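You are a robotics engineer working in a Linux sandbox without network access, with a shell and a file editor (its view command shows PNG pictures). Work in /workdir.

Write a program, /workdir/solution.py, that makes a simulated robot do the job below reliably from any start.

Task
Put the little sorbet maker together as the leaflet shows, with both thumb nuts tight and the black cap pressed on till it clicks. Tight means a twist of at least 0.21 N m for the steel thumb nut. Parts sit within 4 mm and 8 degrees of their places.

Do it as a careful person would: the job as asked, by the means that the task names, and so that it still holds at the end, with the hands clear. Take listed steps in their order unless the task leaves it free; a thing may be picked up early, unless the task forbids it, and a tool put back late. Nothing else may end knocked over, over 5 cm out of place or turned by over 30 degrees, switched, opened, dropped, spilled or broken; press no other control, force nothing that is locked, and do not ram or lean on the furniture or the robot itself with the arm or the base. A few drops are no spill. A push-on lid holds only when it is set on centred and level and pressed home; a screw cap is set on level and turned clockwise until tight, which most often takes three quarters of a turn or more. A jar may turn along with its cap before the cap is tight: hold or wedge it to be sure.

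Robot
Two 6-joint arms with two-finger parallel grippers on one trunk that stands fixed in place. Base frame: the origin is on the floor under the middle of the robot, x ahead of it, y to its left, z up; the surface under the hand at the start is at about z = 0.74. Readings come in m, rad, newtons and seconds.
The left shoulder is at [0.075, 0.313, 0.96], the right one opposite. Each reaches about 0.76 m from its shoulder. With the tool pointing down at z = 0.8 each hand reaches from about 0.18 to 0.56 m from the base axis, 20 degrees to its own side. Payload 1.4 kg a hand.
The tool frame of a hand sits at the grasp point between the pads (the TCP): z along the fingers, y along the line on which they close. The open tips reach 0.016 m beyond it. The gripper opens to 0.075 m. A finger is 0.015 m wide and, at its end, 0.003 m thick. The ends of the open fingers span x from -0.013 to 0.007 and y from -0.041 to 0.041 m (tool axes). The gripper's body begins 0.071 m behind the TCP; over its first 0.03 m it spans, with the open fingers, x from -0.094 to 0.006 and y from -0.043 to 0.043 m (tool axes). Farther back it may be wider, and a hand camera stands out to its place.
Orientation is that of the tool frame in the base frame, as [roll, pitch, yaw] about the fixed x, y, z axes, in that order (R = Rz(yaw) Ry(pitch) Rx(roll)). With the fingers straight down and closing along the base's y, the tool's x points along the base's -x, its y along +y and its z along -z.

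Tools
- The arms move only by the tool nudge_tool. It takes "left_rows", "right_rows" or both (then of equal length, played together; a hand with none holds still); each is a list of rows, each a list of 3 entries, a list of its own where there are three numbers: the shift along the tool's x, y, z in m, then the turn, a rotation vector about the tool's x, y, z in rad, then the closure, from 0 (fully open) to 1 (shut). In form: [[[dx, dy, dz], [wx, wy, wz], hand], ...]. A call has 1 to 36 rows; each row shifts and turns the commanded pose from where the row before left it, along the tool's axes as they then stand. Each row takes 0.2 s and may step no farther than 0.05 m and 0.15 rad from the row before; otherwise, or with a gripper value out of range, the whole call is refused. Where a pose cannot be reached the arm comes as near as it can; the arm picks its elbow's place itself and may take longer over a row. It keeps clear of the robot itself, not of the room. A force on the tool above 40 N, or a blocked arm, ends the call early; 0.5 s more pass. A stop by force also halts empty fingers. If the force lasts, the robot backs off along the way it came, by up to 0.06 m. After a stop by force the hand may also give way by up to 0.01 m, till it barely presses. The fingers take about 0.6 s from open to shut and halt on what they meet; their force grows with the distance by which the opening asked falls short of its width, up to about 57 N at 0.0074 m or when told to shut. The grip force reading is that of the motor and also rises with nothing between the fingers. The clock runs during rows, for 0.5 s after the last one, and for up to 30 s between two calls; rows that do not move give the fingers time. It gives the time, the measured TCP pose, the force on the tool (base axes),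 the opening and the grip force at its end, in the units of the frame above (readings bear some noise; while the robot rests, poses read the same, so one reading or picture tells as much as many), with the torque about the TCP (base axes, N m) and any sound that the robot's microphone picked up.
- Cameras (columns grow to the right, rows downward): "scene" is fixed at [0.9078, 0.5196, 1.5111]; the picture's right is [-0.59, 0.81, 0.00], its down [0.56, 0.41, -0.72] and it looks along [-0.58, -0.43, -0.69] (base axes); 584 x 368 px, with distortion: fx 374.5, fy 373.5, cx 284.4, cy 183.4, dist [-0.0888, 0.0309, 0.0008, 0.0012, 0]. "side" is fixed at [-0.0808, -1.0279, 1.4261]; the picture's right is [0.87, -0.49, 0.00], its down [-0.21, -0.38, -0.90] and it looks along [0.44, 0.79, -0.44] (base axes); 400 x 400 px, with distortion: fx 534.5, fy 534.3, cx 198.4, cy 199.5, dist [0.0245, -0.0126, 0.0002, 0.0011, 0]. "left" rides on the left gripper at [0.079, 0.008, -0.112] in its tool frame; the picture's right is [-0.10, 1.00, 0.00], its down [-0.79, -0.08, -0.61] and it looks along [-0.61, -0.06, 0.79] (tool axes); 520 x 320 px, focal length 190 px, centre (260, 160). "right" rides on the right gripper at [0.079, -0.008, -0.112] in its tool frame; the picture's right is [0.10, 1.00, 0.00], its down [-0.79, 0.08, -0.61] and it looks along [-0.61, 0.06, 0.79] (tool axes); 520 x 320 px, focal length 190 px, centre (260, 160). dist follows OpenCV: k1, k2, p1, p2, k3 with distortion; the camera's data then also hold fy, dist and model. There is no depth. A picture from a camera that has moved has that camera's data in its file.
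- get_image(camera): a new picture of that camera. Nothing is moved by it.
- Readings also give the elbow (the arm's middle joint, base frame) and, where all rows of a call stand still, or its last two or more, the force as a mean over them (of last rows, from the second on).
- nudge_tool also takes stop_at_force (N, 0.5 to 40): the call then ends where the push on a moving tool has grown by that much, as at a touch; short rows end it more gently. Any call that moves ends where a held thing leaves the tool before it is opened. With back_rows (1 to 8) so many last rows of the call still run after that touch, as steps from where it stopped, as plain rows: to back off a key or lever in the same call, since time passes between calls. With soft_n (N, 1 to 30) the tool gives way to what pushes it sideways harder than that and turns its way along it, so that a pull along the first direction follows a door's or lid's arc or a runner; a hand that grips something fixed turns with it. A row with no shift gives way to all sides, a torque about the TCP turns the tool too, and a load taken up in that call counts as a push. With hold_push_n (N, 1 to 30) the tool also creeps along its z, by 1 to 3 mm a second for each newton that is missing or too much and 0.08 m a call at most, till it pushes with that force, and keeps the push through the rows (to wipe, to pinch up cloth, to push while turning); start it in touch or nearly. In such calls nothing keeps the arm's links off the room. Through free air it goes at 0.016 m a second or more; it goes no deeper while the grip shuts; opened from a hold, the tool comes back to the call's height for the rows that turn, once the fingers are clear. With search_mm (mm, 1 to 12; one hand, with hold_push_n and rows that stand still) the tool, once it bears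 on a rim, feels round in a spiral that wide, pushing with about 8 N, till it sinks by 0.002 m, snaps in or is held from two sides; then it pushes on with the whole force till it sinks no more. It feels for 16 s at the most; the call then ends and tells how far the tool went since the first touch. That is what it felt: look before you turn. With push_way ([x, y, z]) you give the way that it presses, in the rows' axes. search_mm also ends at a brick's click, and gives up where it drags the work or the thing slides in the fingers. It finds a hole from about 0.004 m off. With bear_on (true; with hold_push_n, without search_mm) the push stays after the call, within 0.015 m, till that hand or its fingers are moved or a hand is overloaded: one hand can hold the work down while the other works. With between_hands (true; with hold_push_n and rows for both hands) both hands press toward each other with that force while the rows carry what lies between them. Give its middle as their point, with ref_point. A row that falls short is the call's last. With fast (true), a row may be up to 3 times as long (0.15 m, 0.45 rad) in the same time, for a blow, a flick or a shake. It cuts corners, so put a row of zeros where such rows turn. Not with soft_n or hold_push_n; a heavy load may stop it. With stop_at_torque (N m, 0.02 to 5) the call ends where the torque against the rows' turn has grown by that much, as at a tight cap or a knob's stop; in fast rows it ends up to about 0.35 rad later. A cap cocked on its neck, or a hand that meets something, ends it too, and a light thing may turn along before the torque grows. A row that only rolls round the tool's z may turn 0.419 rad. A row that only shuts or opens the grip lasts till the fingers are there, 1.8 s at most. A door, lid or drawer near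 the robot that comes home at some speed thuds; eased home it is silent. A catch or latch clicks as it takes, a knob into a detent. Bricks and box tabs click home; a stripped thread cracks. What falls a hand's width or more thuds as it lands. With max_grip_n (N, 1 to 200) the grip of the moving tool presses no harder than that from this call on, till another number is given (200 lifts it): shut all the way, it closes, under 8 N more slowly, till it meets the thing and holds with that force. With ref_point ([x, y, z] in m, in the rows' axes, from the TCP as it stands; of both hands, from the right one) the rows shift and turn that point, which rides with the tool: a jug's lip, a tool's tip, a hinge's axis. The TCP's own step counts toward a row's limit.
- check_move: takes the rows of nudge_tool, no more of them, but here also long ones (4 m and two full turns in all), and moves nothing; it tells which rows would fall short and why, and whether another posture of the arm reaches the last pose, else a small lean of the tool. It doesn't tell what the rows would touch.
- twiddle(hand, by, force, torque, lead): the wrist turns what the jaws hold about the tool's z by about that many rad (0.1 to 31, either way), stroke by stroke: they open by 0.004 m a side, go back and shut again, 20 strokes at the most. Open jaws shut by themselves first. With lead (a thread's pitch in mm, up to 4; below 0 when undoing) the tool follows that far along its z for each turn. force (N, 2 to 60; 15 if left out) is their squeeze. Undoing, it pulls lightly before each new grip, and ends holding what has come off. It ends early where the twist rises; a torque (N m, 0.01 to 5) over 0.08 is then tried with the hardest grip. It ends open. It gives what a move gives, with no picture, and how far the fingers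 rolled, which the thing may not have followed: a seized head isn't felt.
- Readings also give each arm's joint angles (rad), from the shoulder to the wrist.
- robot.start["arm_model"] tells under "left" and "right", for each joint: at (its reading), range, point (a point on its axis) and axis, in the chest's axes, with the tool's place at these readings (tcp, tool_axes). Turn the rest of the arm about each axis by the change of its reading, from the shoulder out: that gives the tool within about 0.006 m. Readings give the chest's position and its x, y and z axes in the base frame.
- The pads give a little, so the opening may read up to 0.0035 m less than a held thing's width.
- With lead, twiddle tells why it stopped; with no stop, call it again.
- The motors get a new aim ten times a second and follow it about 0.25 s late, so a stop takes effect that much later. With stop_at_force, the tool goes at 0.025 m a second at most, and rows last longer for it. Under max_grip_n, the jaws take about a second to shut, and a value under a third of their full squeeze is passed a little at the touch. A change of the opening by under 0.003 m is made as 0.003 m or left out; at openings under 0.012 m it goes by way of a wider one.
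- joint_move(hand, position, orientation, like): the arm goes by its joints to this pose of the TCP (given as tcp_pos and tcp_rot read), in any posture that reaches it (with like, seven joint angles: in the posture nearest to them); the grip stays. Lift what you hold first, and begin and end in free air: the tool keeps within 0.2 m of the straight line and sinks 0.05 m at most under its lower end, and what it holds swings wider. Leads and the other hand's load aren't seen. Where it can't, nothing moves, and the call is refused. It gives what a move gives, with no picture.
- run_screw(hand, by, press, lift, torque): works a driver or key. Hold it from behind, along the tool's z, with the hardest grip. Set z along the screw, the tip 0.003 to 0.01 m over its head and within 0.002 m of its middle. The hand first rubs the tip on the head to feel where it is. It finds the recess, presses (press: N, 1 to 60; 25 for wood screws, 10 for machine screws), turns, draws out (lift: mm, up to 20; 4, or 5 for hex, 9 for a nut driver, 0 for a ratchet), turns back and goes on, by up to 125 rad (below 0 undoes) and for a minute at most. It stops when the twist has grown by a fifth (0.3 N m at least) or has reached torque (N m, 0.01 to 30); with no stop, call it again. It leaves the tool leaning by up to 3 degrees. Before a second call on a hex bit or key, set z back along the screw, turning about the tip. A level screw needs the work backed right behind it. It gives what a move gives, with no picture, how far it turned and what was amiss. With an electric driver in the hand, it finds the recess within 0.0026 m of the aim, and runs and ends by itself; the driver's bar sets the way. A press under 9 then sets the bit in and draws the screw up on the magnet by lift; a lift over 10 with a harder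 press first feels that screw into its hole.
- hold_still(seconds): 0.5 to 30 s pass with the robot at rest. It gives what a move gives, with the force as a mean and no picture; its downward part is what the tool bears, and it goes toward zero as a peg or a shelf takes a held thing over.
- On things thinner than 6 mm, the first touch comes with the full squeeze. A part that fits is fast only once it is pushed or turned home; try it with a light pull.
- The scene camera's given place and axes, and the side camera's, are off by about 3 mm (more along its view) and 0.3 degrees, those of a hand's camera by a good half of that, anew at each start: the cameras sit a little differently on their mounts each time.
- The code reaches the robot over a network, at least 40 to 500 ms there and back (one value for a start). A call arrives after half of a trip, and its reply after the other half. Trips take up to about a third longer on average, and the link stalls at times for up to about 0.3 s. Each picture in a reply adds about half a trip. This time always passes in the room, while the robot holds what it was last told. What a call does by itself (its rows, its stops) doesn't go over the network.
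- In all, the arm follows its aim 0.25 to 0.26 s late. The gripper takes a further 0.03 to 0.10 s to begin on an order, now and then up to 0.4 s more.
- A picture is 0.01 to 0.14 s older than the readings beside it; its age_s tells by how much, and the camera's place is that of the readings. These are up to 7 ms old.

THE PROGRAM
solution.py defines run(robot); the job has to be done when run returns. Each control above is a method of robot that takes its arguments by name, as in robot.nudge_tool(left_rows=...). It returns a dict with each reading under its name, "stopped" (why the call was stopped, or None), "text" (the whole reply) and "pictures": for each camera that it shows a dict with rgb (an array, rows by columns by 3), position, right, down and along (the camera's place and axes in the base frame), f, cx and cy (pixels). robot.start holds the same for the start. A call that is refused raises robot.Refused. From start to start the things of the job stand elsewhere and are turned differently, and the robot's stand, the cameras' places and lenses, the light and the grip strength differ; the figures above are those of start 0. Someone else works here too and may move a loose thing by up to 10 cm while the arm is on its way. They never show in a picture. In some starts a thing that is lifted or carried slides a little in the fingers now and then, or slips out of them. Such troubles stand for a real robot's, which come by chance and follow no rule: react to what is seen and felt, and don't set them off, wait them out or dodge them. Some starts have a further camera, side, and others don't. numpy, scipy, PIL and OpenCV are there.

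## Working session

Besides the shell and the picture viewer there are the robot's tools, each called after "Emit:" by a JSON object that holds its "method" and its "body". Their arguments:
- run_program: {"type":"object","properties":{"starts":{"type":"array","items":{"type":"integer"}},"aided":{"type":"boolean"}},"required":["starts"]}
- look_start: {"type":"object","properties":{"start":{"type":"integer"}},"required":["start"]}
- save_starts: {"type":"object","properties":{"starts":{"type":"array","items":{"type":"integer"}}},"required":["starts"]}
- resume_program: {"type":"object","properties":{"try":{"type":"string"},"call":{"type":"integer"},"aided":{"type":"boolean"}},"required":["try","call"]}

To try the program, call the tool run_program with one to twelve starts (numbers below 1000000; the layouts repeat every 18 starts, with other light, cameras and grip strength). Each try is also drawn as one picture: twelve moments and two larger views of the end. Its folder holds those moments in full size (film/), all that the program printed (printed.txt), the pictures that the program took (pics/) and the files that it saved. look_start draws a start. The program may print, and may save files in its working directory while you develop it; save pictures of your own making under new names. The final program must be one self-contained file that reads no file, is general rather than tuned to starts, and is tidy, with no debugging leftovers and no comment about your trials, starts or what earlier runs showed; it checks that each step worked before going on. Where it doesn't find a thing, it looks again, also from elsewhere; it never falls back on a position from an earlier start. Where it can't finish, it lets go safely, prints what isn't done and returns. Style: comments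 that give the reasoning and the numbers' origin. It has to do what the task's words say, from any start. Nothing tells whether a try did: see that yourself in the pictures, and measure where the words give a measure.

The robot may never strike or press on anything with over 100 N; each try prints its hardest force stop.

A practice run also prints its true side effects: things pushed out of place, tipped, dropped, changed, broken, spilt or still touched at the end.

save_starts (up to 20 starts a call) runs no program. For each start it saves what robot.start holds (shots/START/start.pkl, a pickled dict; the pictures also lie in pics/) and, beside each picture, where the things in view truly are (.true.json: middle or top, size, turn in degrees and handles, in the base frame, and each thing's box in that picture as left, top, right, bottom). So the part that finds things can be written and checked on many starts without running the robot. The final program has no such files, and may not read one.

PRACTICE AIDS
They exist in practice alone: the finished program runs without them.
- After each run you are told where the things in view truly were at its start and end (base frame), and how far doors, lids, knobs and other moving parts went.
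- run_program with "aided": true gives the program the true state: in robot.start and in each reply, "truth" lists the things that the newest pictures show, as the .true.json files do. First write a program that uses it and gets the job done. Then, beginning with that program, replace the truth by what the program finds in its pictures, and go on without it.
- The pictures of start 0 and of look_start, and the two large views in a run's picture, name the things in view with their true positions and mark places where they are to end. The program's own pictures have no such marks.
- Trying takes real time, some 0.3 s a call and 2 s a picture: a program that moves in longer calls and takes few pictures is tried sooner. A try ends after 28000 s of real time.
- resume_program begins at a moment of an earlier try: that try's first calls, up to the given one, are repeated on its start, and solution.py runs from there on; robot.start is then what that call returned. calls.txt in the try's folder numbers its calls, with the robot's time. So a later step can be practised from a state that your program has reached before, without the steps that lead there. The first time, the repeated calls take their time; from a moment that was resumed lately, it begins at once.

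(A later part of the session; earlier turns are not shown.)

```bash
cd /workdir && cat src/a_math.py src/b_kin.py src/d_view.py src/f_parts.py
```

```text
import contextlib
import copy
import dataclasses
import functools
import itertools

import cv2
import numpy as np
from scipy import sparse
from scipy.ndimage import maximum_filter1d
from scipy.sparse.csgraph import connected_components
from scipy.spatial import ConvexHull
from scipy.spatial.transform import Rotation

# ----------------------------------------------------------------------------
# Geometry helpers. A pose is a 4x4 matrix; most helpers also take stacks.
# ----------------------------------------------------------------------------
EX, EY, EZ = np.eye(3)
DEG = np.pi / 180
MM = 0.001


def unit(v):
    return v / np.maximum(np.linalg.norm(v, axis=-1, keepdims=True), 1e-12)


def norm(v):
    return np.linalg.norm(v, axis=-1)


def wrap(angle, period=2 * np.pi):
    return (angle + period / 2) % period - period / 2


def shift(*xyz):
    """Pose that shifts by a vector, or by x, y, z."""
    v = np.asarray(xyz[0] if len(xyz) == 1 else xyz, float)
    T = np.broadcast_to(np.eye(4), v.shape[:-1] + (4, 4)).copy()
    T[..., :3, 3] = v
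    return T


def spin(axis, angle):
    """Pose that turns about the coordinate axis 0, 1 or 2."""
    angle = np.asarray(angle, float)
    T = np.broadcast_to(np.eye(4), angle.shape + (4, 4)).copy()
    i, j = (axis + 1) % 3, (axis + 2) % 3
    T[..., i, i] = T[..., j, j] = np.cos(angle)
    T[..., j, i] = np.sin(angle)
    T[..., i, j] = -np.sin(angle)
    return T


def make_pose(position, R):
    T = shift(position)
    T[..., :3, :3] = R
    return T


def inv(T):
    R = np.swapaxes(T[..., :3, :3], -1, -2)
    return make_pose(-(R @ T[..., :3, 3:])[..., 0], R)


def apply(T, points):
    return points @ np.swapaxes(T[..., :3, :3], -1, -2) + (T[..., None, :3, 3] if T.ndim > 2 else T[:3, 3])


def moved(T, step):
    """T shifted by step[:3] and turned about its own origin by step[3:] (base axes)."""
    return make_pose(T[:3, 3] + step[:3], Rotation.from_rotvec(step[3:]).as_matrix() @ T[:3, :3])


def difference(A, B):
    """The step for which moved(B, step) is A."""
    return np.r_[A[:3, 3] - B[:3, 3], Rotation.from_matrix(A[:3, :3] @ B[:3, :3].T).as_rotvec()]


def carried(lever):
    """How a step of a pose shifts and turns another that is fixed to it, lever away (6x6)."""
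    return np.block([[np.eye(3), np.cross(np.eye(3), lever).T], [np.zeros((3, 3)), np.eye(3)]])


def heading(T):
    """Turn about the vertical of a pose that stands about upright."""
    return np.arctan2(T[1, 0] - T[0, 1], T[0, 0] + T[1, 1])


def tilt(T):
    return np.arccos(np.clip(T[2, 2], -1, 1))


def upright(position, yaw=0.0):
    return shift(position) @ spin(2, yaw)


def line(A, B, step=0.01, turn=0.05):
    """Poses on the straight way from A (left out) to B."""
    d = difference(B, A)
    n = max(1, int(np.ceil(max(norm(d[:3]) / step, norm(d[3:]) / turn))))
    return np.array([moved(A, d * i / n) for i in range(1, n + 1)])


def grid(reach, step):
    """Points round zero, as far as reach (one number for each axis) and step apart."""
    axes = [np.arange(-(r // step), r // step + 1) * step for r in np.asarray(reach) + 1e-9]
    return np.stack(np.meshgrid(*axes), -1).reshape(-1, len(axes))


def ramp(count, rise):
    """count shares that go from 0 to 1 in the first rise steps, and back in the last."""
    return np.minimum(np.minimum(range(count), range(count)[::-1]) / rise, 1)


class Trouble(Exception):
    """A step did not work; the text says what was seen or felt."""


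class DeadEnd(Exception):
    """As Trouble, where trying again would not help."""


# ----------------------------------------------------------------------------
# Kinematics. Lengths and ranges are those of robot.start["arm_model"]. Both
# arms use the same joint signs here: swing, shoulder, elbow, wrist pitch, wrist
# yaw and roll, all zero with the upper arm upright and the tool pointing ahead.
# ----------------------------------------------------------------------------
SHOULDER = {"left": np.array([0.06, 0.3, 0.96]), "right": np.array([0.06, -0.3, 0.96])}
LINKS = np.array([[0, 0, 0], [0.02, 0, 0], [0, 0, 0.264], [0.245, 0, 0.06], [0.074, 0, 0], [0, 0, 0]])
JOINT_AXES = [2, 1, 1, 1, 2, 0]
FLANGE_TO_TCP = shift(0.1663, 0, -0.044) @ spin(1, np.pi / 2)
# The elbow's lower end is where the arm is almost straight, not its stop.
Q_MIN = np.array([-2.0, -1.53, -1.15, -1.535, -1.535, -2.059])
Q_MAX = np.array([2.0, 2.05, 1.48, 1.535, 1.535, 2.059])
# Rough masses of the links after the shoulder (kg), only to shape the sag.
LINK_MASS = np.array([1.47, 0.98, 0.47, 0.40, 0.70])
GRAVITY = -9.81 * EZ
NO_LOAD = np.zeros(4)       # a load is its centre in the tool frame and its mass


def joint_frames(side, q):
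    """The frames after each joint and, last, the TCP's: shape (..., 7, 4, 4)."""
    T, frames = shift(SHOULDER[side]), []
    for j in range(6):
        T = T @ shift(LINKS[j]) @ spin(JOINT_AXES[j], q[..., j])
        frames.append(T)
    return np.stack(frames + [T @ FLANGE_TO_TCP], -3)


def forward(side, q):
    return joint_frames(side, q)[..., 6, :, :]


def jacobian(frames, point):
    """Shift of a point on the hand and turn of the hand for each joint (6x6)."""
    axes = frames[range(6), :3, JOINT_AXES]
    return np.vstack([np.cross(axes, point - frames[:6, :3, 3]).T, axes.T])


def inverse(side, T):
    """Joint angles with the elbow up; NaN where the pose is too far away."""
    F = T @ inv(FLANGE_TO_TCP)
    wrist = F[..., :3, 3] - SHOULDER[side]
    swing = np.arctan2(wrist[..., 1], wrist[..., 0])
    R = spin(2, -swing) @ F
    pitch = wrap(np.arctan2(-R[..., 2, 0], R[..., 0, 0]) - 1.2) + 1.2
    yaw = np.arcsin(np.clip(R[..., 1, 0], -1, 1))
    roll = np.arctan2(-R[..., 1, 2], R[..., 1, 1])
    x = np.hypot(wrist[..., 0], wrist[..., 1]) - LINKS[1, 0] - LINKS[4, 0] * np.cos(pitch)
    z = wrist[..., 2] + LINKS[4, 0] * np.sin(pitch)
    upper, fore = LINKS[2, 2], norm(LINKS[3])
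    with np.errstate(invalid="ignore"):
        bend = np.arccos((x * x + z * z - upper ** 2 - fore ** 2) / (2 * upper * fore))
    shoulder = np.arctan2(x, z) - np.arctan2(fore * np.sin(bend), upper + fore * np.cos(bend))
    elbow = bend - np.arctan2(LINKS[3, 0], LINKS[3, 2])
    return np.stack([swing, shoulder, elbow, pitch - shoulder - elbow, yaw, roll], -1)


def joint_room(q):
    """Distance to the nearest joint limit (rad); below zero out of reach."""
    return np.nan_to_num(np.minimum(q - Q_MIN, Q_MAX - q), nan=-1).min(-1)


def gravity_torque(frames):
    """Torque of the links' weight on each joint."""
    origins = frames[..., :3, 3]
    hand = apply(frames[..., 6, :, :], np.array([[-0.04, 0, -0.09]]))
    centres = np.concatenate([(origins[..., 1:5, :] + origins[..., 2:6, :]) / 2, hand], -2)
    torques = []
    for j, first in enumerate([0, 0, 1, 2, 3, 4]):
        moment = LINK_MASS[first:] @ (centres[..., first:, :] - origins[..., j, None, :])
        torques.append((frames[..., j, :3, JOINT_AXES[j]] * np.cross(moment, GRAVITY)).sum(-1))
    return np.stack(torques, -1)


# ----------------------------------------------------------------------------
# Pictures of the hand cameras, and the calibration of the arms from them.
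# ----------------------------------------------------------------------------
# A finger in slices from its tip: z, from x, to x, thickness (tool frame, mm).
FINGER = np.array([[16, -5, 5, 3], [0, -13, 7, 7], [-55, -64, 13, 25], [-69, -94, 13, 27]]) * MM


def gripper_corners(opening):
    """Corners of the two fingers and of the gripper's body (tool frame)."""
    finger = np.array([[x, opening / 2 + y, z] for z, *xs, thick in FINGER for x in xs for y in (0, thick)])
    body = np.array(list(itertools.product([-0.094, 0.01], [-0.043, 0.043], [-0.069, -0.105])))
    return [finger, finger * [1, -1, 1], body]


GREEN, RED, BLACK = range(3)
# What the calibration leaves unexplained in a picture's pose (m, rad): in its own postures, and in far other ones.
VIEW_SPREAD = np.array([0.4 * MM] * 3 + [0.0008] * 3)
LOOSE_VIEW = np.array([2.5 * MM] * 3 + [0.008] * 3)


class View:
    """A picture of a hand's camera, with the state of the arm when it was taken."""

    def __init__(self, arm, picture):
        self.arm, self.rgb, self.f = arm, picture["rgb"], picture["f"]
        # Array indices count from the middle of the first pixel.
        self.centre = np.array([picture["cx"], picture["cy"]]) - 0.5
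        self.reading = camera_pose(picture)
        self.skew = difference(self.reading, forward(arm.side, arm.q) @ camera_mount(arm.side))
        self.q, self.play, self.opening = arm.angles(self.reading), arm.play.copy(), arm.opening
        self.rest = np.zeros(6)
        self.place(self.rest)
        self.spread, self.blockers = VIEW_SPREAD, []
        self.clear = np.pad(self.free_mask(3)[2:-2, 2:-2], 2)
        # Lightness and colour; the colour counts extra, as green on grey differs in little else.
        smooth = cv2.GaussianBlur(self.rgb.astype(np.float32), (0, 0), 0.6)
        self.colour = cv2.cvtColor(smooth, cv2.COLOR_RGB2YCrCb) * np.float32([1, 1.5, 1.5])
        # How green, red and black each pixel is, up to 255. Wood has under 2.2 times as much red as green.
        r, g, b = np.moveaxis(smooth, 2, 0)
        tints = 14 * (g - r) / (r + g + 20) - 0.7, 8 * (r - 2.2 * g) / (r + g + b + 20) - 0.25, 2.5 - smooth.max(2) / 35
        self.tints = np.uint8(255 * np.clip(np.dstack(tints), 0, 1))
        self.faint = 5.0        # step in colour per pixel at which an edge counts half
        self.field = cv2.GaussianBlur(edge_field(self.colour, self.faint) * (self.clear > 0)[..., None], (0, 0), 0.8)

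    def place(self, rest):
        """Set the camera's pose from the calibration and a small rest beyond it."""
        self.frames = self.arm.true_frames(self.q, self.play)
        self.camera = moved(self.frames[6] @ self.arm.mount(), rest)
        self.tool = self.camera @ inv(self.arm.mount())

    def set_camera(self, camera):
        self.rest = difference(camera, self.frames[6] @ self.arm.mount())
        self.place(self.rest)

    def by_errors(self):
        """Derivative of the camera's pose by the arm's calibration unknowns."""
        position, R = self.camera[:3, 3], self.tool[:3, :3]
        joints = jacobian(self.frames, position)
        foot = carried(position - SHOULDER[self.arm.side])
        return np.hstack([joints, joints * gravity_torque(self.frames), foot, np.kron(np.eye(2), R)])

    def project(self, points):
        """Pixels and depths of points in the base frame."""
        c = (points - self.camera[:3, 3]) @ self.camera[:3, :3]
        return c[..., :2] / np.maximum(c[..., 2:], 1e-3) * self.f + self.centre, c[..., 2]

    def rays(self, pixels):
        c = np.concatenate([(pixels - self.centre) / self.f, np.ones(pixels.shape[:-1] + (1,))], -1)
        return unit(c @ self.camera[:3, :3].T)

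    def by_point(self, points):
        """Derivative of the pixels by the points: shape (n, 2, 3)."""
        R = self.camera[:3, :3]
        c = (points - self.camera[:3, 3]) @ R
        z = np.maximum(c[:, 2], 1e-3)[:, None, None]
        return self.f / z * (R.T[None, :2] - c[:, :2, None] / z * R[:, 2])

    def free_mask(self, margin):
        """Nonzero where the hand's own gripper does not cover the picture."""
        mask = np.full(self.rgb.shape[:2], 255, np.uint8)
        for corners in gripper_corners(self.opening):
            pixels = self.project(apply(self.tool, corners))[0]
            cv2.fillConvexPoly(mask, cv2.convexHull(np.round(pixels).astype(np.int32)), 0)
        mask[280:, 150:370] = 0     # the wrist behind the body
        return cv2.erode(mask, cv2.getStructuringElement(cv2.MORPH_ELLIPSE, (2 * margin + 1,) * 2))


def find_features(view):
    sift = cv2.SIFT_create(1500, contrastThreshold=0.02, enable_precise_upscale=True)
    keys, codes = sift.detectAndCompute(cv2.cvtColor(view.rgb, cv2.COLOR_RGB2GRAY), view.free_mask(9))
    return np.array([key.pt for key in keys]), np.sqrt(codes / codes.sum(1, keepdims=True))


def match_features(a, b, features_a, features_b, gate):
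    """Index pairs of like features whose rays pass each other within gate (rad)."""
    (pixels_a, codes_a), (pixels_b, codes_b) = features_a, features_b
    rays_a, rays_b = a.rays(pixels_a), b.rays(pixels_b)
    base = unit(b.camera[:3, 3] - a.camera[:3, 3])
    possible = ((np.abs(unit(np.cross(base, rays_a)) @ rays_b.T) < gate) & (rays_a @ rays_b.T > 0.5)
                & ((rays_a @ base)[:, None] - rays_b @ base > -gate))
    cost = np.where(possible, 2 - 2 * codes_a @ codes_b.T, 4)
    best, second = np.partition(cost, 1, axis=1)[:, :2].T
    partner = cost.argmin(1)
    i = np.flatnonzero((best < 0.64 * second) & (best < 0.22) & (cost.argmin(0)[partner] == np.arange(len(cost))))
    j = partner[i]
    if gate > 0.05:
        # While the poses are still degrees off, the pairs must agree among themselves.
        if len(i) < 15:
            return i[:0], j[:0]
        _, agree = cv2.findEssentialMat((pixels_a[i] - a.centre) / a.f, (pixels_b[j] - b.centre) / b.f, np.eye(3),
                                        cv2.USAC_ACCURATE, 0.999, 0.8 / a.f)
        keep = agree[:, 0] > 0 if agree is not None and agree.sum() >= 12 else np.zeros(len(i), bool)
        i, j = i[keep], j[keep]
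    return i, j


def feature_tracks(views, features, gate):
    """Features that show the same point: view index, point index and pixel of each."""
    starts = np.cumsum([0] + [len(pixels) for pixels, _ in features])
    links = [np.zeros((0, 2), int)]
    for m, n in itertools.combinations(range(len(views)), 2):
        if views[m].camera[:3, 2] @ views[n].camera[:3, 2] > 0.4:
            i, j = match_features(views[m], views[n], features[m], features[n], gate)
            links.append(np.c_[i + starts[m], j + starts[n]])
    links = np.vstack(links)
    graph = sparse.coo_matrix((np.ones(len(links)), links.T), shape=(starts[-1],) * 2)
    count, point = connected_components(graph, directed=False)
    view = np.repeat(np.arange(len(views)), np.diff(starts))
    size = np.bincount(point)
    distinct = np.bincount(np.unique(point * len(views) + view) // len(views), minlength=count)
    keep = (size[point] >= 2) & (distinct[point] == size[point])
    return view[keep], np.unique(point[keep], return_inverse=True)[1], np.vstack([f[0] for f in features])[keep]


def feature_equations(views, tracks, scale):
    """Normal equations for the cameras' poses, the points triangulated and taken out."""
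    view, point, pixels = tracks
    count = point.max() + 1
    origin = np.array([v.camera[:3, 3] for v in views])[view]

    def per_point(values):
        total = np.zeros((count,) + values.shape[1:])
        np.add.at(total, point, values)
        return total

    rays, miss, by_point = np.zeros((len(view), 3)), np.zeros((len(view), 2)), np.zeros((len(view), 2, 3))
    for k, v in enumerate(views):
        rays[view == k] = v.rays(pixels[view == k])
    across = np.eye(3) - rays[:, :, None] * rays[:, None]
    points = np.linalg.solve(per_point(across) + 1e-7 * np.eye(3), per_point(across @ origin[..., None]))[..., 0]
    depth = np.zeros(len(view))
    for repeat in range(3):
        for k, v in enumerate(views):
            own = view == k
            seen, depth[own] = v.project(points[point[own]])
            miss[own], by_point[own] = seen - pixels[own], v.by_point(points[point[own]])
        in_front = per_point(1.0 * ((depth < 0.08) | (depth > 20)))[point] == 0
        weight = in_front / (1 + (miss ** 2).sum(1) / scale ** 2) ** 2 / 0.3 ** 2
        weighted = np.swapaxes(by_point, 1, 2) * weight[:, None, None]
        spread = np.linalg.inv(per_point(weighted @ by_point) + 0.01 * np.eye(3))
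        step = -(spread @ per_point(weighted @ miss[..., None]))[..., 0]
        if repeat < 2:
            points += step
    miss += (by_point @ step[point][..., None])[..., 0]
    by_camera = np.concatenate([-by_point, np.cross(by_point, (points[point] - origin)[:, None])], 2)
    weighted = np.swapaxes(by_camera, 1, 2) * weight[:, None, None]
    coupling = np.zeros((len(views), 6, count, 3))
    coupling[view, :, point, :] = weighted @ by_point
    coupling = coupling.reshape(-1, count, 3)
    H = -np.einsum("apj,pjk->apk", coupling, spread).reshape(len(coupling), -1) @ coupling.reshape(len(coupling), -1).T
    g = np.zeros(6 * len(views))
    for k in range(len(views)):
        own, block = view == k, slice(6 * k, 6 * k + 6)
        H[block, block] += (weighted[own] @ by_camera[own]).sum(0)
        g[block] = (weighted[own] @ miss[own][..., None]).sum(0)[:, 0]
    return H, g


# The spread of a body's pose when it stands on the table.
STANDING = np.array([0.05, 0.05, 0.5 * MM, 0.003, 0.003, 0.5])


def adjust(arms, views, H, g, bodies=()):
    """One step of the arms' error models, from normal equations for the cameras and for bodies on the table."""
    size, count = len(ERROR_MEAN) * len(arms), len(views)
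    A = np.hstack([np.zeros((len(g), size)), np.eye(len(g))])
    for k, view in enumerate(views):
        first = len(ERROR_MEAN) * arms.index(view.arm)
        A[6 * k:6 * k + 6, first:first + len(ERROR_MEAN)] = view.by_errors()
    standing = [difference(b.pose, upright([*b.position[:2], TABLE], heading(b.pose))) for b in bodies]
    off = np.concatenate([arm.errors - ERROR_MEAN for arm in arms] + [view.rest for view in views] + standing)
    stiffness = np.concatenate([ERROR_SPREAD] * len(arms) + [VIEW_SPREAD] * count + [STANDING] * len(bodies)) ** -2
    step = -np.linalg.solve(A.T @ H @ A + np.diag(stiffness), A.T @ g + stiffness * off)
    for arm, change in zip(arms, np.split(step[:size], len(arms))):
        arm.errors = arm.errors + change
    changes = step[size:].reshape(-1, 6)
    for view, change in zip(views, changes):
        view.rest = view.rest + change
        view.place(view.rest)
    for body, change in zip(bodies, changes[count:]):
        body.pose = moved(body.pose, change)


def calibrate(arms, views):
    """Fit both arms' error models to the features that the pictures share; returns these."""
    for arm in arms:
        arm.skew = np.mean([view.skew for view in views if view.arm is arm], 0)
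    for view in views:
        view.q = view.arm.angles(view.reading)
        view.place(view.rest)
    features = [find_features(view) for view in views]
    # The first matches allow for the 6 degrees by which the readings may be off.
    for gate, scales in ((0.14, (8, 6, 4, 3, 2, 1.5, 1, 1)), (0.008, (1, 0.8, 0.8, 0.8))):
        tracks = feature_tracks(views, features, gate)
        if len(tracks[0]) < 50:
            raise Trouble("the pictures show too little to calibrate the arms")
        for scale in scales:
            adjust(arms, views, *feature_equations(views, tracks, scale))
    return tracks


def level(arms, views, tracks, bodies):
    """Calibrate on, with bodies that stand on the table; that also makes the table level, at its nominal height."""
    for reach in (2, 1.5, 1, 1):
        # The shapes are a few tenths of a millimetre off all over, so their many edges count less.
        H, g = (0.03 * part for part in edge_equations(views, bodies, (), reach))
        by_features, pull = feature_equations(views, tracks, 0.8)
        H[:len(pull), :len(pull)] += by_features
        g[:len(pull)] += pull
        adjust(arms, views, H, g, bodies)

# ----------------------------------------------------------------------------
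# The parts, measured (mm) by fitting these shapes to close pictures of them.
# Each has its origin under its axis and z up, as it is to sit in the end.
# ----------------------------------------------------------------------------
TABLE = 0.74
STUD_X, STUD_TOP = 98, 197


def pail_shape():
    pail = Shape("pail", 2.5, folds=2)
    pail.turned([(0, 0), (71, 0), (83, 141), (74, 141), (63, 14), (0, 14)], smooth=[4])
    for radius, z in ((73, 16), (74, 31), (80.5, 106), (81.5, 120)):     # the two hoops
        pail.circle(radius, z)
    pail.turned([(51, 14), (51, 30), (43.3, 30), (43.3, 14)], smooth=[0, 3])    # the ring for the can
    for side in (1, -1):
        pail.box(sorted((80 * side, 113 * side)), 28.5, (159, 172))
        pail.box(sorted((80 * side, 88 * side)), 28, (87, 159))
        pail.turned([(4, 172), (4, STUD_TOP - 0.5), (0, STUD_TOP - 0.5)], at=(STUD_X * side, 0))
    return pail.paint(GREEN, [(x, y, 166) for x in (-106, -87, 87, 106) for y in (-9, 9)])


def dasher_shape():
    dasher = Shape("dasher", folds=2).turned([(5.8, 12), (5.8, 165), (0, 165)], smooth=[0])
    dasher.box(9, 9, (165, 185)).turned([(3.4, 185), (3.4, 196), (0, 196)])
    dasher.box(72, 6, (0, 12)).box(6, 72, (0, 12)).box(48.6, 5.3, (87, 96)).box(5.3, 48.6, (51, 60))
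    for side in (1, -1):
        blade = sorted((24.3 * side, 36.1 * side))
        dasher.box(blade, 6.4, (12, 102)).box(6.4, blade, (12, 66))
    return dasher


def bridge_shape():
    bridge = Shape("bridge", 2, folds=2).box(224, 30, (0, 12))
    for x, radius in ((-STUD_X, 4.9), (0, 7), (STUD_X, 4.9)):
        bridge.circle(radius, 0, (x, 0)).circle(radius, 12, (x, 0))
    return bridge.paint(GREEN, [(x, y, 8) for x in (-80, -55, -25, 25, 55, 80) for y in (-7, 7)])


def crank_shape():
    crank = Shape("crank", 1.2, folds=1).box(24, 24, (0, 18)).box((12, 73.5), 13.7, (11, 17))
    crank.outline(rectangle(10, 10), 0).outline(rectangle(10, 10), 18)
    crank.paint(GREEN, [(-8, 0, 9), (0, 8, 9), (0, -8, 9), (20, 0, 14), (35, 0, 14)])
    crank.paint(RED, [(66, 0, z) for z in (32, 40, 48, 56)])
    return crank.turned([(5.5, 17), (11, 34.5), (11, 57), (6, 66), (0, 66)], at=(66, 0), smooth=[1])


def bench_shape():
    """The fixed board for the small parts, and what stands round it and must be left alone."""
    bench = Shape("bench", 4, folds=1).box((-160, 30), 250, (0, 8))
    for x, y, top in (((-20, 20), (55, 65), 20), ((-20, 20), (-65, -55), 20), ((-82, -42), (-42, -32), 19)):
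        bench.box(x, y, (8, top))
    bench.box((-172, -122), (190, 480), (0, 8)).circle(68, 4, (-27, 256)).edge((67, -270, 0), (67, 150, 0))
    # The other kit's roof, column and small parts, and the other leaflets, which lean toward the robot.
    for x, y, top in (((-97, 43), (186, 326), 36), ((-164, -130), (202, 234), 94), ((-165, -129), (245, 480), 40),
                      ((67, 300), (-750, -272), 268), ((67, 300), (152, 650), 268)):
        bench.slab(x, y, (0, top))
    # Our leaflet leans back.
    bench.block(np.array([(x, y, z) for y in (-272, 152) for x, z in ((67, 0), (255, 268), (300, 268), (300, 0))]) * MM)
    return bench


BENCH, PAIL, DASHER, BRIDGE, CRANK = bench_shape(), pail_shape(), dasher_shape(), bridge_shape(), crank_shape()
BOARD = Shape("board", 2, folds=1).box((-160, 30), 250, (0, 8))
CAN = Shape("can", 2).turned([(0, 0), (42, 0), (42, 135), (40, 135), (40, 4), (0, 4)], smooth=[4])
LID = Shape("lid").turned([(0, 0), (38.5, 0), (38.5, 7), (46, 7), (46, 10.5), (14, 10.5), (14, 27), (6.7, 27),
                           (6.7, 0)], smooth=[2, 8])
NUT = Shape("nut", 1, folds=6).prism(hexagon(25.5), 7, 18).turned([(4, 0), (9, 0), (9, 7)]).circle(4, 18)
CAP = Shape("cap", 1).turned([(0, 0), (10.8, 0), (10.8, 14.5), (9.3, 17), (5.5, 19.2), (0, 20.2)], smooth=[2, 3, 4])
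CAP.paint(BLACK, grid([5, 5, 0], 5) + [0, 0, 10])
TALL = PAIL, CAN, DASHER


def level_axes(step, end=180):
    angle = np.arange(0, end, step) * DEG
    return np.c_[np.cos(angle), np.sin(angle), 0 * angle]


# The can is wider than the gripper opens, so it is taken by its wall. A higher cost marks a less firm hold.
CAN.pinch((41, 0, 124), EX, 2)
DASHER.pinch((0, 0, 154), level_axes(15), 12)
LID.pinch((0, 0, 20), EX, 28)
BRIDGE.pinch((0, 0, 7), EY, 30).pinch((0, 0, 6), EZ, 12, cost=3)
BRIDGE.pinch((0, 0, 10), EY, 30, cost=2).pinch((12, 0, 9), EY, 30, cost=8)
CRANK.pinch((0, 0, 11), EY, 24).pinch((66, 0, 46), level_axes(15), 22, cost=6).pinch((0, 0, 9), EZ, 18, cost=6)
# On the corners that the pictures show of a nut the fingers close to 25 mm and hold flat; on its sides, only to 28.
NUT.pinch((0, 0, 13), EX, 28.9).pinch((0, 0, 13), level_axes(15, 60)[1:], 28.9, cost=3).pinch((0, 0, 9), EX, 28.9, cost=6)
CAP.pinch((0, 0, 10), EX, 22)
```

```bash
cd /workdir && cat src/i_grasp.py src/g_fit.py
```

```text
# ----------------------------------------------------------------------------
# Choosing how to take a part, so that the same hold also lets it be set down.
# ----------------------------------------------------------------------------
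# The fingers open by this much more than the part is wide; in tight places by less, at a cost.
SLACK = 0.016
SLACKS = ((SLACK, 0.0), (0.009, 2.0))
LIFT = 0.036    # lifts the fingertips, which reach 16 mm beyond the TCP, 20 mm clear
FLAT = 60 * DEG
ON_FLATS = 26.5 * MM    # a nut is 25 mm wide over its flats and 29 mm over its corners
HARDEST_PRESS = 44      # N; the arm's own flex takes a sixth of it, so the tool stays under the robot's stop at 40 N


def symmetries(shape):
    return spin(2, np.arange(shape.folds or 24) * 2 * np.pi / (shape.folds or 24))


@functools.cache
def holds(shape):
    """For each pinch: its width, the hand's poses in the part's frame, and their costs."""
    found = []
    for centre, axis, width, cost in shape.pinches:
        across = EZ if abs(axis[2]) < 0.5 else EX
        frames = [make_pose(centre, np.c_[np.cross(y, across), y, across]) for y in (axis, -axis)]
        # The finger narrows to its tip, so the deeper the part sits the better; its middle is at x = -1 mm.
        leans, depths = (a.ravel() for a in np.meshgrid(np.arange(0, 360, 6) * DEG, np.arange(1, 14, 3) * MM))
        hands = np.concatenate([frame @ spin(1, leans) @ shift(np.c_[0 * depths + MM, 0 * depths, -depths])
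                                for frame in frames])
        costs = cost + np.tile(depths / 0.008, 2) ** 2
        # Nothing but the pads may touch the part; inside the can they do so with their edges.
        balls, aloft = hand_balls(width + (SLACK if shape is CAN else 0.006)), shift(0, 0, 1)
        free = gap_to([Body(shape, aloft)], apply(aloft @ hands, balls[:, :3]), balls[:, 3]) > 0.002
        found.append((width, hands[free], costs[free]))
    return found


def open_side(body):
    """The side from which fingers get at a part: from above, but at the can through its mouth."""
    return body.pose[:3, 2] if body.shape is CAN else EZ


def way_in(body, hands):
    """The direction from which open fingers come: as near to the open side as it can be along the pads."""
    y, side = hands[..., :3, 1], open_side(body)
    return unit(side - y * (y @ side)[..., None])


def stance_cost(room, hands, lifts, leeway=0.0):
    """How awkward it is to have the hand at each pose, and lifted from it by each of lifts; inf if it cannot be."""
    costs = np.where((hands[:, 2, 2] < -0.1) & (np.abs(hands[:, 2, 1]) < 0.6), 3 * hands[:, 2, 1] ** 2, np.inf)
    postures = []
    for lift in [np.zeros((len(hands), 3)), *lifts]:
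        fine = np.flatnonzero(np.isfinite(costs))
        q = np.zeros((len(hands), 6))
        if len(fine):
            q[fine] = room.arm.solve(shift(np.broadcast_to(lift, (len(hands), 3))[fine]) @ hands[fine])
        spare = joint_room(q)
        costs += np.where(spare > 0.05, (0.1 / np.maximum(spare, 0.05)) ** 2, np.inf) / (1 + len(lifts))
        postures.append(q)
    for q, least in zip(postures, [1.5 * MM] + [4 * MM] * len(lifts)):
        fine = np.flatnonzero(np.isfinite(costs))
        for part in np.array_split(fine, len(fine) // 300 + 1) if len(fine) else ():
            gaps = room.gap(q[part]) + leeway
            costs[part] += np.where(gaps > least, (2 * least / np.maximum(gaps, least)) ** 2, np.inf)
    return costs


@dataclasses.dataclass
class Move:
    """One way to carry a part."""
    cost: float = np.inf
    arm: Arm = None
    body: Body = None
    width: float = 0.0          # of the part between the fingers
    opening: float = 0.0
    hand: np.ndarray = None     # the hand's pose in the part's frame
    goal: np.ndarray = None     # the pose that the part is to have
    sweep: float = 0.0          # for a nut, how far the hand can turn round it, half of that to either side
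    push: np.ndarray = None     # for the cap, the direction in which to press it


def hover_height(body, hands):
    """How far to draw the hand back till its fingers are 20 mm clear of the part."""
    side = open_side(body)
    return np.maximum((apply(body.pose, body.shape.hull) @ side).max() - hands[..., :3, 3] @ side, 0) + LIFT


def setting_costs(room, hands, goals, rise):
    """For each hand and goal, the cost of bringing the part there from rise (m) above."""
    return stance_cost(room, (goals @ hands[:, None]).reshape(-1, 4, 4), [rise * EZ]).reshape(len(hands), -1)


def plan_move(arms, room_for, body, pinches, lift, goals, rise, leeway):
    """The least awkward move that takes body by one of the pinches, lifts it by lift (m) and brings it to a goal.

    Where it takes the part, the arm may use up leeway (m) of the room that it usually keeps.
    """
    best, turns = Move(), symmetries(body.shape)
    for (slack, tight), (width, hands, costs), arm in itertools.product(SLACKS, pinches, arms):
        hands, costs = hands[costs + tight < best.cost], costs[costs + tight < best.cost] + tight
        if len(hands) == 0:
            continue
        room = room_for(arm, width + slack, without=[body])
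        taking = (body.pose @ turns @ hands[:, None]).reshape(-1, 4, 4)
        lifts = [way_in(body, taking) * hover_height(body, taking)[:, None]] + ([lift * EZ] if lift > LIFT else [])
        taking = stance_cost(room, taking, lifts, leeway).reshape(len(hands), -1)
        fine = costs + taking.min(1) < best.cost
        if not fine.any():
            continue
        hands, costs, taking = hands[fine], costs[fine], taking[fine]
        setting = setting_costs(room, hands, goals, rise)
        costs = costs + taking.min(1) + setting.min(1)
        k = costs.argmin()
        if costs[k] < best.cost:
            turn = turns[taking[k].argmin()]
            best = Move(costs[k], arm, body, width, width + slack, turn @ hands[k], goals[setting[k].argmin()] @ inv(turn))
    return best


def stroke_within(sweep):
    """A stroke of whole flats brings the fingers back on flats; a loose nut also turns along by its corners."""
    return sweep // FLAT * FLAT or sweep


def plan_strokes(arms, room_for, nut, seat):
    """The best hold in which to run a nut down to its seat; short strokes cost more, as more of them are needed."""
    best, (width, hands, costs), step = Move(), holds(NUT)[0], 10 * DEG
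    goals, opening = seat @ spin(2, np.arange(36) * step), width + SLACK
    # Fingers that lie nearly level would rub on the bridge.
    costs = costs + (np.arccos(-hands[:, 2, 2]) / (58 * DEG)) ** 4
    for arm in arms:
        low, high = (setting_costs(room_for(arm, opening, without=[nut]), hands, goals, rise) for rise in (0.009, 0.05))
        for steps in (4, 5, 7, 8, 9, 13, 19):
            first = steps // 2
            total = np.mean([np.roll(low, k - first, 1) for k in range(steps + 1)], 0) + 0.2 * high
            total += costs[:, None] + 9 * FLAT / stroke_within(steps * step) + 10 / steps
            k, middle = np.unravel_index(total.argmin(), total.shape)
            if total[k, middle] < best.cost:
                goal = goals[middle] @ spin(2, (first - steps / 2) * step)
                hand = spin(2, heading(goal) - heading(nut.pose)) @ hands[k]
                best = Move(total[k, middle], arm, nut, width, opening, hand, sweep=steps * step)
    return best


def fingertip(hands):
    """The lower edge of the shut fingers' end (tool frame)."""
    return np.multiply.outer(np.where(hands[..., 2, 0] > 0, FINGER[0, 1], FINGER[0, 2]), EX) + FINGER[0, 0] * EZ


def plan_press(arms, room_for, cap):
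    """The best way to press on the cap's top with shut fingers.

    The soft joints need a command far beyond the touch, and the robot counts itself blocked once that is turned
    0.45 rad from the hand. So the posture should bend little; a push that leans away from the shoulder helps.
    """
    best, top = Move(), apply(cap.pose, CAP.high * EZ)
    hands = np.array([spin(2, yaw * DEG) @ spin(1, np.pi - pitch * DEG)
                      for yaw in range(-90, 91, 10) for pitch in range(-12, 61, 4)])
    hands = shift(top + 2 * MM * EZ) @ hands @ shift(-fingertip(hands))
    for arm in arms:
        costs = stance_cost(room_for(arm, 0.0, without=[cap]), hands, [LIFT * EZ])
        away = unit((top - SHOULDER[arm.side]) * [1, 1, 0])
        for hand, cost in zip(hands[np.isfinite(costs)], costs[np.isfinite(costs)]):
            J = jacobian(arm.true_frames(arm.solve(hand), 0.0), top)
            for lean in (0, 0.06, 0.12, 0.2, 0.3):
                bend = norm(J[3:] @ ((lean * away - EZ) @ J[:3] / STIFFNESS)) * HARDEST_PRESS
                total = 0.3 * cost + (bend / 0.36) ** 6 + (lean / 0.15) ** 2
                if total < best.cost:
                    best = Move(total, arm, cap, hand=inv(cap.pose) @ hand, push=unit(lean * away - EZ))
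                    best.bend = bend  #dbg
    return best


def standing(shape):
    """How a shape leans when it stands on the table; the crank's arm sinks till its end touches."""
    return spin(1, (9 if shape is CRANK else 0) * DEG)


def free_spots(shape, lean, bench, others):
    """Lists of poses in which shape can be set down with this lean, one for each of a few handy spots."""
    def beside_board(points):
        return BOARD.distance(apply(inv(bench.pose), points).reshape(-1, 3) * [1, 1, 0] + BOARD.middle * EZ)

    # The table's near edge is 0.265 m before the bench's origin, and its right edge 0.7 m beside it.
    # With its middle 45 mm from them, only the bridge can stick out, and it cannot tip.
    corner = np.maximum(bench.position[:2] - [0.22, 0.655], [0.19, -1])
    places = grid([0.1, 0.45, 0], 0.02) + [corner[0] + 0.1, 0, 0]
    places = places[places[:, 1] > corner[1]]
    handy = norm(np.c_[places[:, 0] - 0.34, 0.5 * (np.abs(places[:, 1]) - 0.15)])
    lean = shift(-apply(lean, shape.middle)) @ lean
    spare = 0.01 * (shape in TALL)      # a tall part must not come to stand on an edge, even if it has slid
    turns = shift(0, 0, TABLE - apply(lean, shape.hull)[:, 2].min()) @ symmetries(CAN) @ lean
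    skin, taken, others = shape.skin(), [], [other for other in others if other is not bench]
    for place in places[np.argsort(handy)]:
        if all(norm(place - old) > 0.06 for old in taken):
            # It has to stand wholly on the board or wholly off it.
            on_board = beside_board(place)[0] <= 0
            poses = shift(place + on_board * BOARD.high * EZ) @ turns
            points = apply(poses, skin)
            edge = beside_board(points).reshape(len(poses), -1)
            free = ((edge <= 0) if on_board else (edge > 0.01 + spare)).all(1)
            free &= gap_to(others, points, 0.0, table=False) > 0.015 + spare
            # Seen from 31 mm over the board, only what stands on it or round it comes nearer than 30 mm.
            points[..., 2] = TABLE + 0.039
            free &= gap_to([bench], points, 0.0, table=False) > 0.03
            if free.mean() >= 0.1:
                taken.append(place)
                yield poses[free]

# ----------------------------------------------------------------------------
# Fitting shapes to pictures. Most parts are bright steel that mirrors the room,
# so only edges count, whichever side of them is the lighter.
# ----------------------------------------------------------------------------
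def edge_offsets(view, pixels, normals, reach):
    """For each point the likeliest edge across it: its offset (px) and strength (0 to 1)."""
    steps = np.arange(-np.ceil(2.5 * reach + 1.5), np.ceil(2.5 * reach + 1.5) + 0.1, 0.5)
    sideways = np.array([-1.0, 0, 1])[:, None, None, None] * (normals[:, ::-1] * [1, -1])[:, None]
    profile = sample(view.colour, pixels[:, None] + steps[:, None] * normals[:, None] + sideways).mean(0)
    slope, steps = norm(profile[:, 2:] - profile[:, :-2]), steps[2:-2]
    before, middle, after = slope[:, :-2], slope[:, 1:-1], slope[:, 2:]
    strength = middle ** 2 / (middle ** 2 + view.faint ** 2) * ((middle > before) & (middle >= after))
    # A strong edge has a weak halo beside it, which must not be taken for one.
    strength *= np.minimum(1, 2 * middle / (maximum_filter1d(middle, 11, axis=1) + 1e-6)) ** 2
    pick = np.arange(len(pixels)), (strength * np.exp(-0.5 * (steps / reach) ** 2)).argmax(1)
    fine = 0.25 * (after - before)[pick] / np.maximum((2 * middle - before - after)[pick], 1e-6)
    return steps[pick[1]] + np.clip(fine, -0.25, 0.25), strength[pick]


def edge_equations(views, bodies, others, reach):
    """Normal equations for the poses of the cameras and then of the bodies.

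    Each body gets a score (the share of its edges that is seen where it should
    be) and the number of its edge points in sight.
    """
    size = 6 * (len(views) + len(bodies))
    H, g = np.zeros((size, size)), np.zeros(size)
    for i, body in enumerate(bodies, len(views)):
        found = body.seen = 0.0
        for k, view in enumerate(views):
            points, pixels, normals, weights = visible_edges(view, body, [b for b in (*bodies, *others) if b is not body])
            if len(points) == 0:
                continue
            # A view that is only planned has no picture; it is taken to show what it should.
            planned = view.colour is None
            offset, strength = (0 * weights, 0.7) if planned else edge_offsets(view, pixels, normals, reach)
            found += weights @ (strength * np.exp(-0.5 * (offset / 0.7) ** 2))
            body.seen += weights.sum()
            weights = weights * strength / (1 + (offset / reach) ** 2) ** 2 / (0.5 * reach) ** 2
            by_point = (normals[:, None] @ view.by_point(points))[:, 0]
            J = np.c_[-by_point, -np.cross(points - view.camera[:3, 3], by_point),
                      by_point, np.cross(points - body.position, by_point)]
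            index = np.r_[6 * k:6 * k + 6, 6 * i:6 * i + 6]
            H[np.ix_(index, index)] += J.T * weights @ J
            g[index] -= J.T @ (weights * offset)
        body.score = found / (body.seen + 3)
    return H, g


def prior_equations(views, bodies, rests):
    """Normal equations that hold the cameras and the bodies to where they are expected."""
    J, misses = np.eye(6 * (len(views) + len(bodies))), list(rests)
    for i, body in enumerate(bodies, len(views)):
        misses.append(difference(body.pose, body.base.pose @ body.expected if body.base else body.expected))
        if body.base:
            k = len(views) + bodies.index(body.base)
            J[6 * i:6 * i + 6, 6 * k:6 * k + 6] = -carried(body.position - body.base.position)
    weighted = J.T / np.concatenate([item.spread for item in (*views, *bodies)]) ** 2
    return weighted @ J, weighted @ np.concatenate(misses)


def fit(views, bodies, others=(), reaches=(3, 2, 1.5, 1, 1, 0.8), trust=1.0):
    """Move the bodies till their edges, which count by trust, lie on those in the pictures.

    The cameras may give a little too; returns their poses.
    """
    rests = np.zeros((len(views), 6))
    for reach in reaches:
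        (H, g), (stiffness, pull) = edge_equations(views, bodies, others, reach), prior_equations(views, bodies, rests)
        steps = -np.linalg.solve(trust * H + stiffness, trust * g + pull).reshape(-1, 6)
        rests += steps[:len(views)]
        for view, rest in zip(views, rests):
            view.place(view.rest + rest)
        for body, step in zip(bodies, steps[len(views):]):
            body.pose = moved(body.pose, step)
    cameras = [view.camera for view in views]
    for view in views:
        view.place(view.rest)
    return cameras


def edge_field(colour, faint):
    """Edge strength times (cos, sin) of twice the edge normal's angle; clutter averages out in it."""
    gx, gy = (cv2.Sobel(colour, cv2.CV_32F, *order, scale=1 / 8) for order in ((1, 0), (0, 1)))
    xx, yy, xy = (cv2.transform(product, np.ones((1, 3))) for product in (gx * gx, gy * gy, gx * gy))
    return np.dstack([xx - yy, 2 * xy]) / (cv2.dilate(xx + yy, np.ones((3, 3))) + faint ** 2)[..., None]


def doubled(normals):
    return np.c_[normals[:, 0] ** 2 - normals[:, 1] ** 2, 2 * normals[:, 0] * normals[:, 1]]


def search(views, shape, poses, shifts, others=()):
    """Try each pose with each shift (base axes); returns the best pose and its score."""
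    scores = np.zeros((len(poses), len(shifts)))
    for score, pose in zip(scores, poses):
        total = 3.0
        for view in views:
            points, pixels, normals, weights = visible_edges(view, Body(shape, pose), others)
            if len(points) < 5:
                continue
            # Over a small range the outline only moves in the picture, so one map serves all shifts.
            middle = points.mean(0)
            moves = view.project(middle + shifts)[0] - view.project(middle)[0]
            margin = min(int(np.abs(moves).max()) + 2, 60)
            low = np.floor(pixels.min(0)).astype(int)
            template = np.zeros((*(pixels.max(0) - low + 2).astype(int)[::-1], 2), np.float32)
            np.add.at(template, tuple(np.round(pixels - low).astype(int).T[::-1]), weights[:, None] * doubled(normals))
            size = np.array(template.shape[1::-1]) + 2 * margin
            window = cv2.warpAffine(view.field, np.c_[np.eye(2), margin - low], size, flags=cv2.INTER_NEAREST)
            score += sample(cv2.matchTemplate(window, template, cv2.TM_CCORR), moves + margin)
            total += weights.sum()
        score /= total
    i, k = np.unravel_index(scores.argmax(), scores.shape)
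    return shift(shifts[k]) @ poses[i], scores[i, k]


def reconsider(views, body, guesses, others):
    """One of many poses near body's, if the pictures clearly favour it; else None."""
    scores = np.zeros(len(guesses))
    for view in views:
        points, _, normals, weights = visible_edges(view, body, others)
        every = len(points) // 150 + 1
        points, signs = apply(inv(body.pose), points[::every]), (every * weights[:, None] * doubled(normals))[::every]
        for part in np.array_split(np.arange(len(guesses)), len(guesses) // 1000 + 1):
            scores[part] += (sample(view.field, view.project(apply(guesses[part], points))[0]) * signs).sum((1, 2))
    old, new = (Body(body.shape, pose, [0.0012] * 3 + [0.015] * 3) for pose in (body.pose, guesses[scores.argmax()]))
    for each in (old, new):
        fit(views, [each], others, trust=0.2)
    print('  reconsider', fmt(difference(old.pose, body.pose)), round(old.score, 2), fmt(difference(new.pose, body.pose)), round(new.score, 2), round(new.seen))  #dbg
    return new.pose if new.score > old.score + 0.03 + 0.5 / np.sqrt(new.seen + 1) else None


def slides(shape):
    """Ways in which a part can slide between the pads (tool frame), a millimetre apart."""
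    x, z, turn = grid([0.008, 0.008, 0.12 * shape.size], MM).T
    return shift(np.c_[x, 0 * x, z]) @ spin(1, turn / shape.size)


class Plan:
    """The pictures laid over each other on level planes. An edge shows sharply only at its true height."""
    CELL, LAYER = 2 * MM, 3 * MM
    BORDER = 65     # empty cells all round, for shapes that stick out of the plan

    def __init__(self, views, low, high):
        self.views, self.layers = views, {}
        self.low, self.size = np.array(low), np.ceil((np.array(high) - low) / self.CELL).astype(int)

    def layer(self, k):
        """At the height k * LAYER, maps (per cent) of level edges in 4 directions, of upright edges and of the tints.

        An edge that runs square to a map's direction counts below zero in it.
        """
        if k in self.layers:
            return self.layers[k]
        size, corner = self.size, np.r_[self.low, k * self.LAYER]
        total, count = np.zeros((6, *size[::-1]), np.float32), np.zeros(size[::-1], np.float32)
        for view in self.views:
            away = corner - view.camera[:3, 3]
            x, y = np.meshgrid(*(np.float32(away[i] + self.CELL * np.arange(size[i])) for i in (0, 1)), sparse=True)
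            R = view.camera[:3, :3]
            lens = np.array([[view.f, 0, view.centre[0]], [0, view.f, view.centre[1]], [0, 0, 1]])
            warp = lens @ R.T @ np.c_[self.CELL * EX, self.CELL * EY, away]
            colour, tints, clear = (cv2.warpPerspective(image, warp, size, flags=cv2.WARP_INVERSE_MAP | cv2.INTER_LINEAR)
                                    for image in (view.colour, view.tints, view.clear))
            # Steep views from near count most; what lies behind the camera does not count.
            squared, height = x * x + y * y + np.float32(1e-4), float(max(-away[2], 1e-3))
            weight = height / (squared + (height ** 2 + 0.01)) ** 1.5 * (clear > 252)
            weight *= float(R[0, 2]) * x + float(R[1, 2]) * y > 0.03 + height * R[2, 2]
            cos, sin = np.moveaxis(edge_field(colour, view.faint), 2, 0) * weight
            # An upright edge points away from the spot under the camera.
            total[:3] += [cos, sin, ((y * y - x * x) * cos - 2 * x * y * sin) / squared]
            total[3:] += np.moveaxis(tints, 2, 0) * (weight / 255)
            count += weight
        cos, sin, *others = (cv2.GaussianBlur(100 * t / (count + 3), (0, 0), 0.7) for t in total)
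        maps = np.int8(np.round([cos, 0.707 * (cos + sin), sin, 0.707 * (sin - cos), *others]))
        self.layers[k] = np.pad(maps, ((0, 0), (self.BORDER,) * 2, (self.BORDER,) * 2))
        return self.layers[k]

    def scan(self, shape, poses, others, count):
        """Slide the poses (given at x = y = 0) over the plan; returns the likeliest few free places."""
        best, which = np.zeros(self.size[::-1], np.float32), np.zeros(self.size[::-1], int)
        for i, pose in enumerate(poses):
            eye = apply(inv(pose), pose[:3, 3] + [-0.4, 0, 1])
            points, tangents = shape.edges_from(eye)
            keep = ~shape.hides(eye, points)
            points, tangents = points[keep], tangents[keep] @ pose[:3, :3].T
            # Directions 4 to 7 are square to 0 to 3; then come upright edges and the tints.
            steep = np.abs(tangents[:, 2]) > 0.8
            maps = np.where(steep, 8, np.round(np.arctan2(tangents[:, 0], -tangents[:, 1]) / np.pi * 8).astype(int) % 8)
            # Signs of each kind must show, or any straight line on the table would pass for a part.
            kinds = [(points[own], maps[own], own.mean() ** 0.5)
                     for own in (steep, ~steep & ((maps + 2) % 8 < 4), ~steep & ((maps + 2) % 8 >= 4)) if own.any()]
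            kinds += [(spots, np.full(len(spots), 9 + tint), 0.4) for tint, spots in shape.spots.items()]
            score = 0
            for points, maps, weight in kinds:
                picks = np.unique(np.linspace(0, len(points) - 1, 60).astype(int))
                cells = np.round(apply(pose, points[picks]) / [self.CELL, self.CELL, self.LAYER]).astype(int)
                total = np.zeros(self.size[::-1], np.int16)
                for (x, y, k), m in zip(cells + [self.BORDER, self.BORDER, 0], maps[picks]):
                    window = self.layer(k)[m - 4 * (m >= 4), y:y + self.size[1], x:x + self.size[0]]
                    (np.subtract if 4 <= m < 8 else np.add)(total, window, out=total)
                score = score + weight * cv2.log(np.maximum(total, 0) / np.float32(100 * len(picks)) + np.float32(0.03))
            score = np.exp(score / sum(weight for *_, weight in kinds))
            which[score > best] = i
            best = np.maximum(best, score)
        y, x = np.nonzero(best == cv2.dilate(best, np.ones((9, 9))))
        places = (shift(*(self.low + self.CELL * np.array([x[k], y[k]])), 0) @ poses[which[y[k], x[k]]]
                  for k in np.argsort(-best[y, x])[:500])
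        return list(itertools.islice((pose for pose in places if has_room(shape, pose, others)), count))


def has_room(shape, pose, others):
    """Whether a shape's middle keeps out of the other things."""
    core = apply(pose, shape.hull.mean(0)) + grid([4 * MM, 4 * MM, 0], 4 * MM)
    return all(other.shape.distance(apply(inv(other.pose), core)).min() > 1.5 * MM for other in others)


def tinted(views, body):
    """How well the tint that shows least is seen where the body should have it (0 to 1)."""
    shares = [1.0]
    for tint, spots in body.shape.spots.items():
        pixels = [view.project(apply(body.pose, spots))[0] for view in views]
        clear = np.array([sample(view.clear, p) for view, p in zip(views, pixels)]) / 255
        seen = np.array([sample(view.tints, p)[:, tint] for view, p in zip(views, pixels)]) / 255
        shares.append((clear * seen).sum() / (clear.sum() + 0.1))
    return min(shares)


def best_views(views, body, others, count):
    """The views that show most of a body."""
    shown = [visible_edges(view, body, others)[3].sum() for view in views]
    return [views[k] for k in np.argsort(shown)[::-1][:count] if shown[k] > 3]


def refine(views, shape, pose, others, reach=0.006, turn=0.0):
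    """The body that fits best within about reach (m) and turn (rad) of pose."""
    views = best_views(views, Body(shape, pose), others, 7)
    middle = shift(shape.middle)
    turns = grid([turn, turn, turn * (shape.folds > 0)], max(turn, 1e-3))
    poses = [pose @ moved(middle, np.r_[0, 0, 0, t]) @ inv(middle) for t in turns]
    pose, _ = search(views, shape, poses, grid([reach] * 3, max(reach / 8, MM)), others)
    body = Body(shape, pose, [0.004] * 3 + [0.1] * 3)
    fit(views, [body], others)
    return body
```

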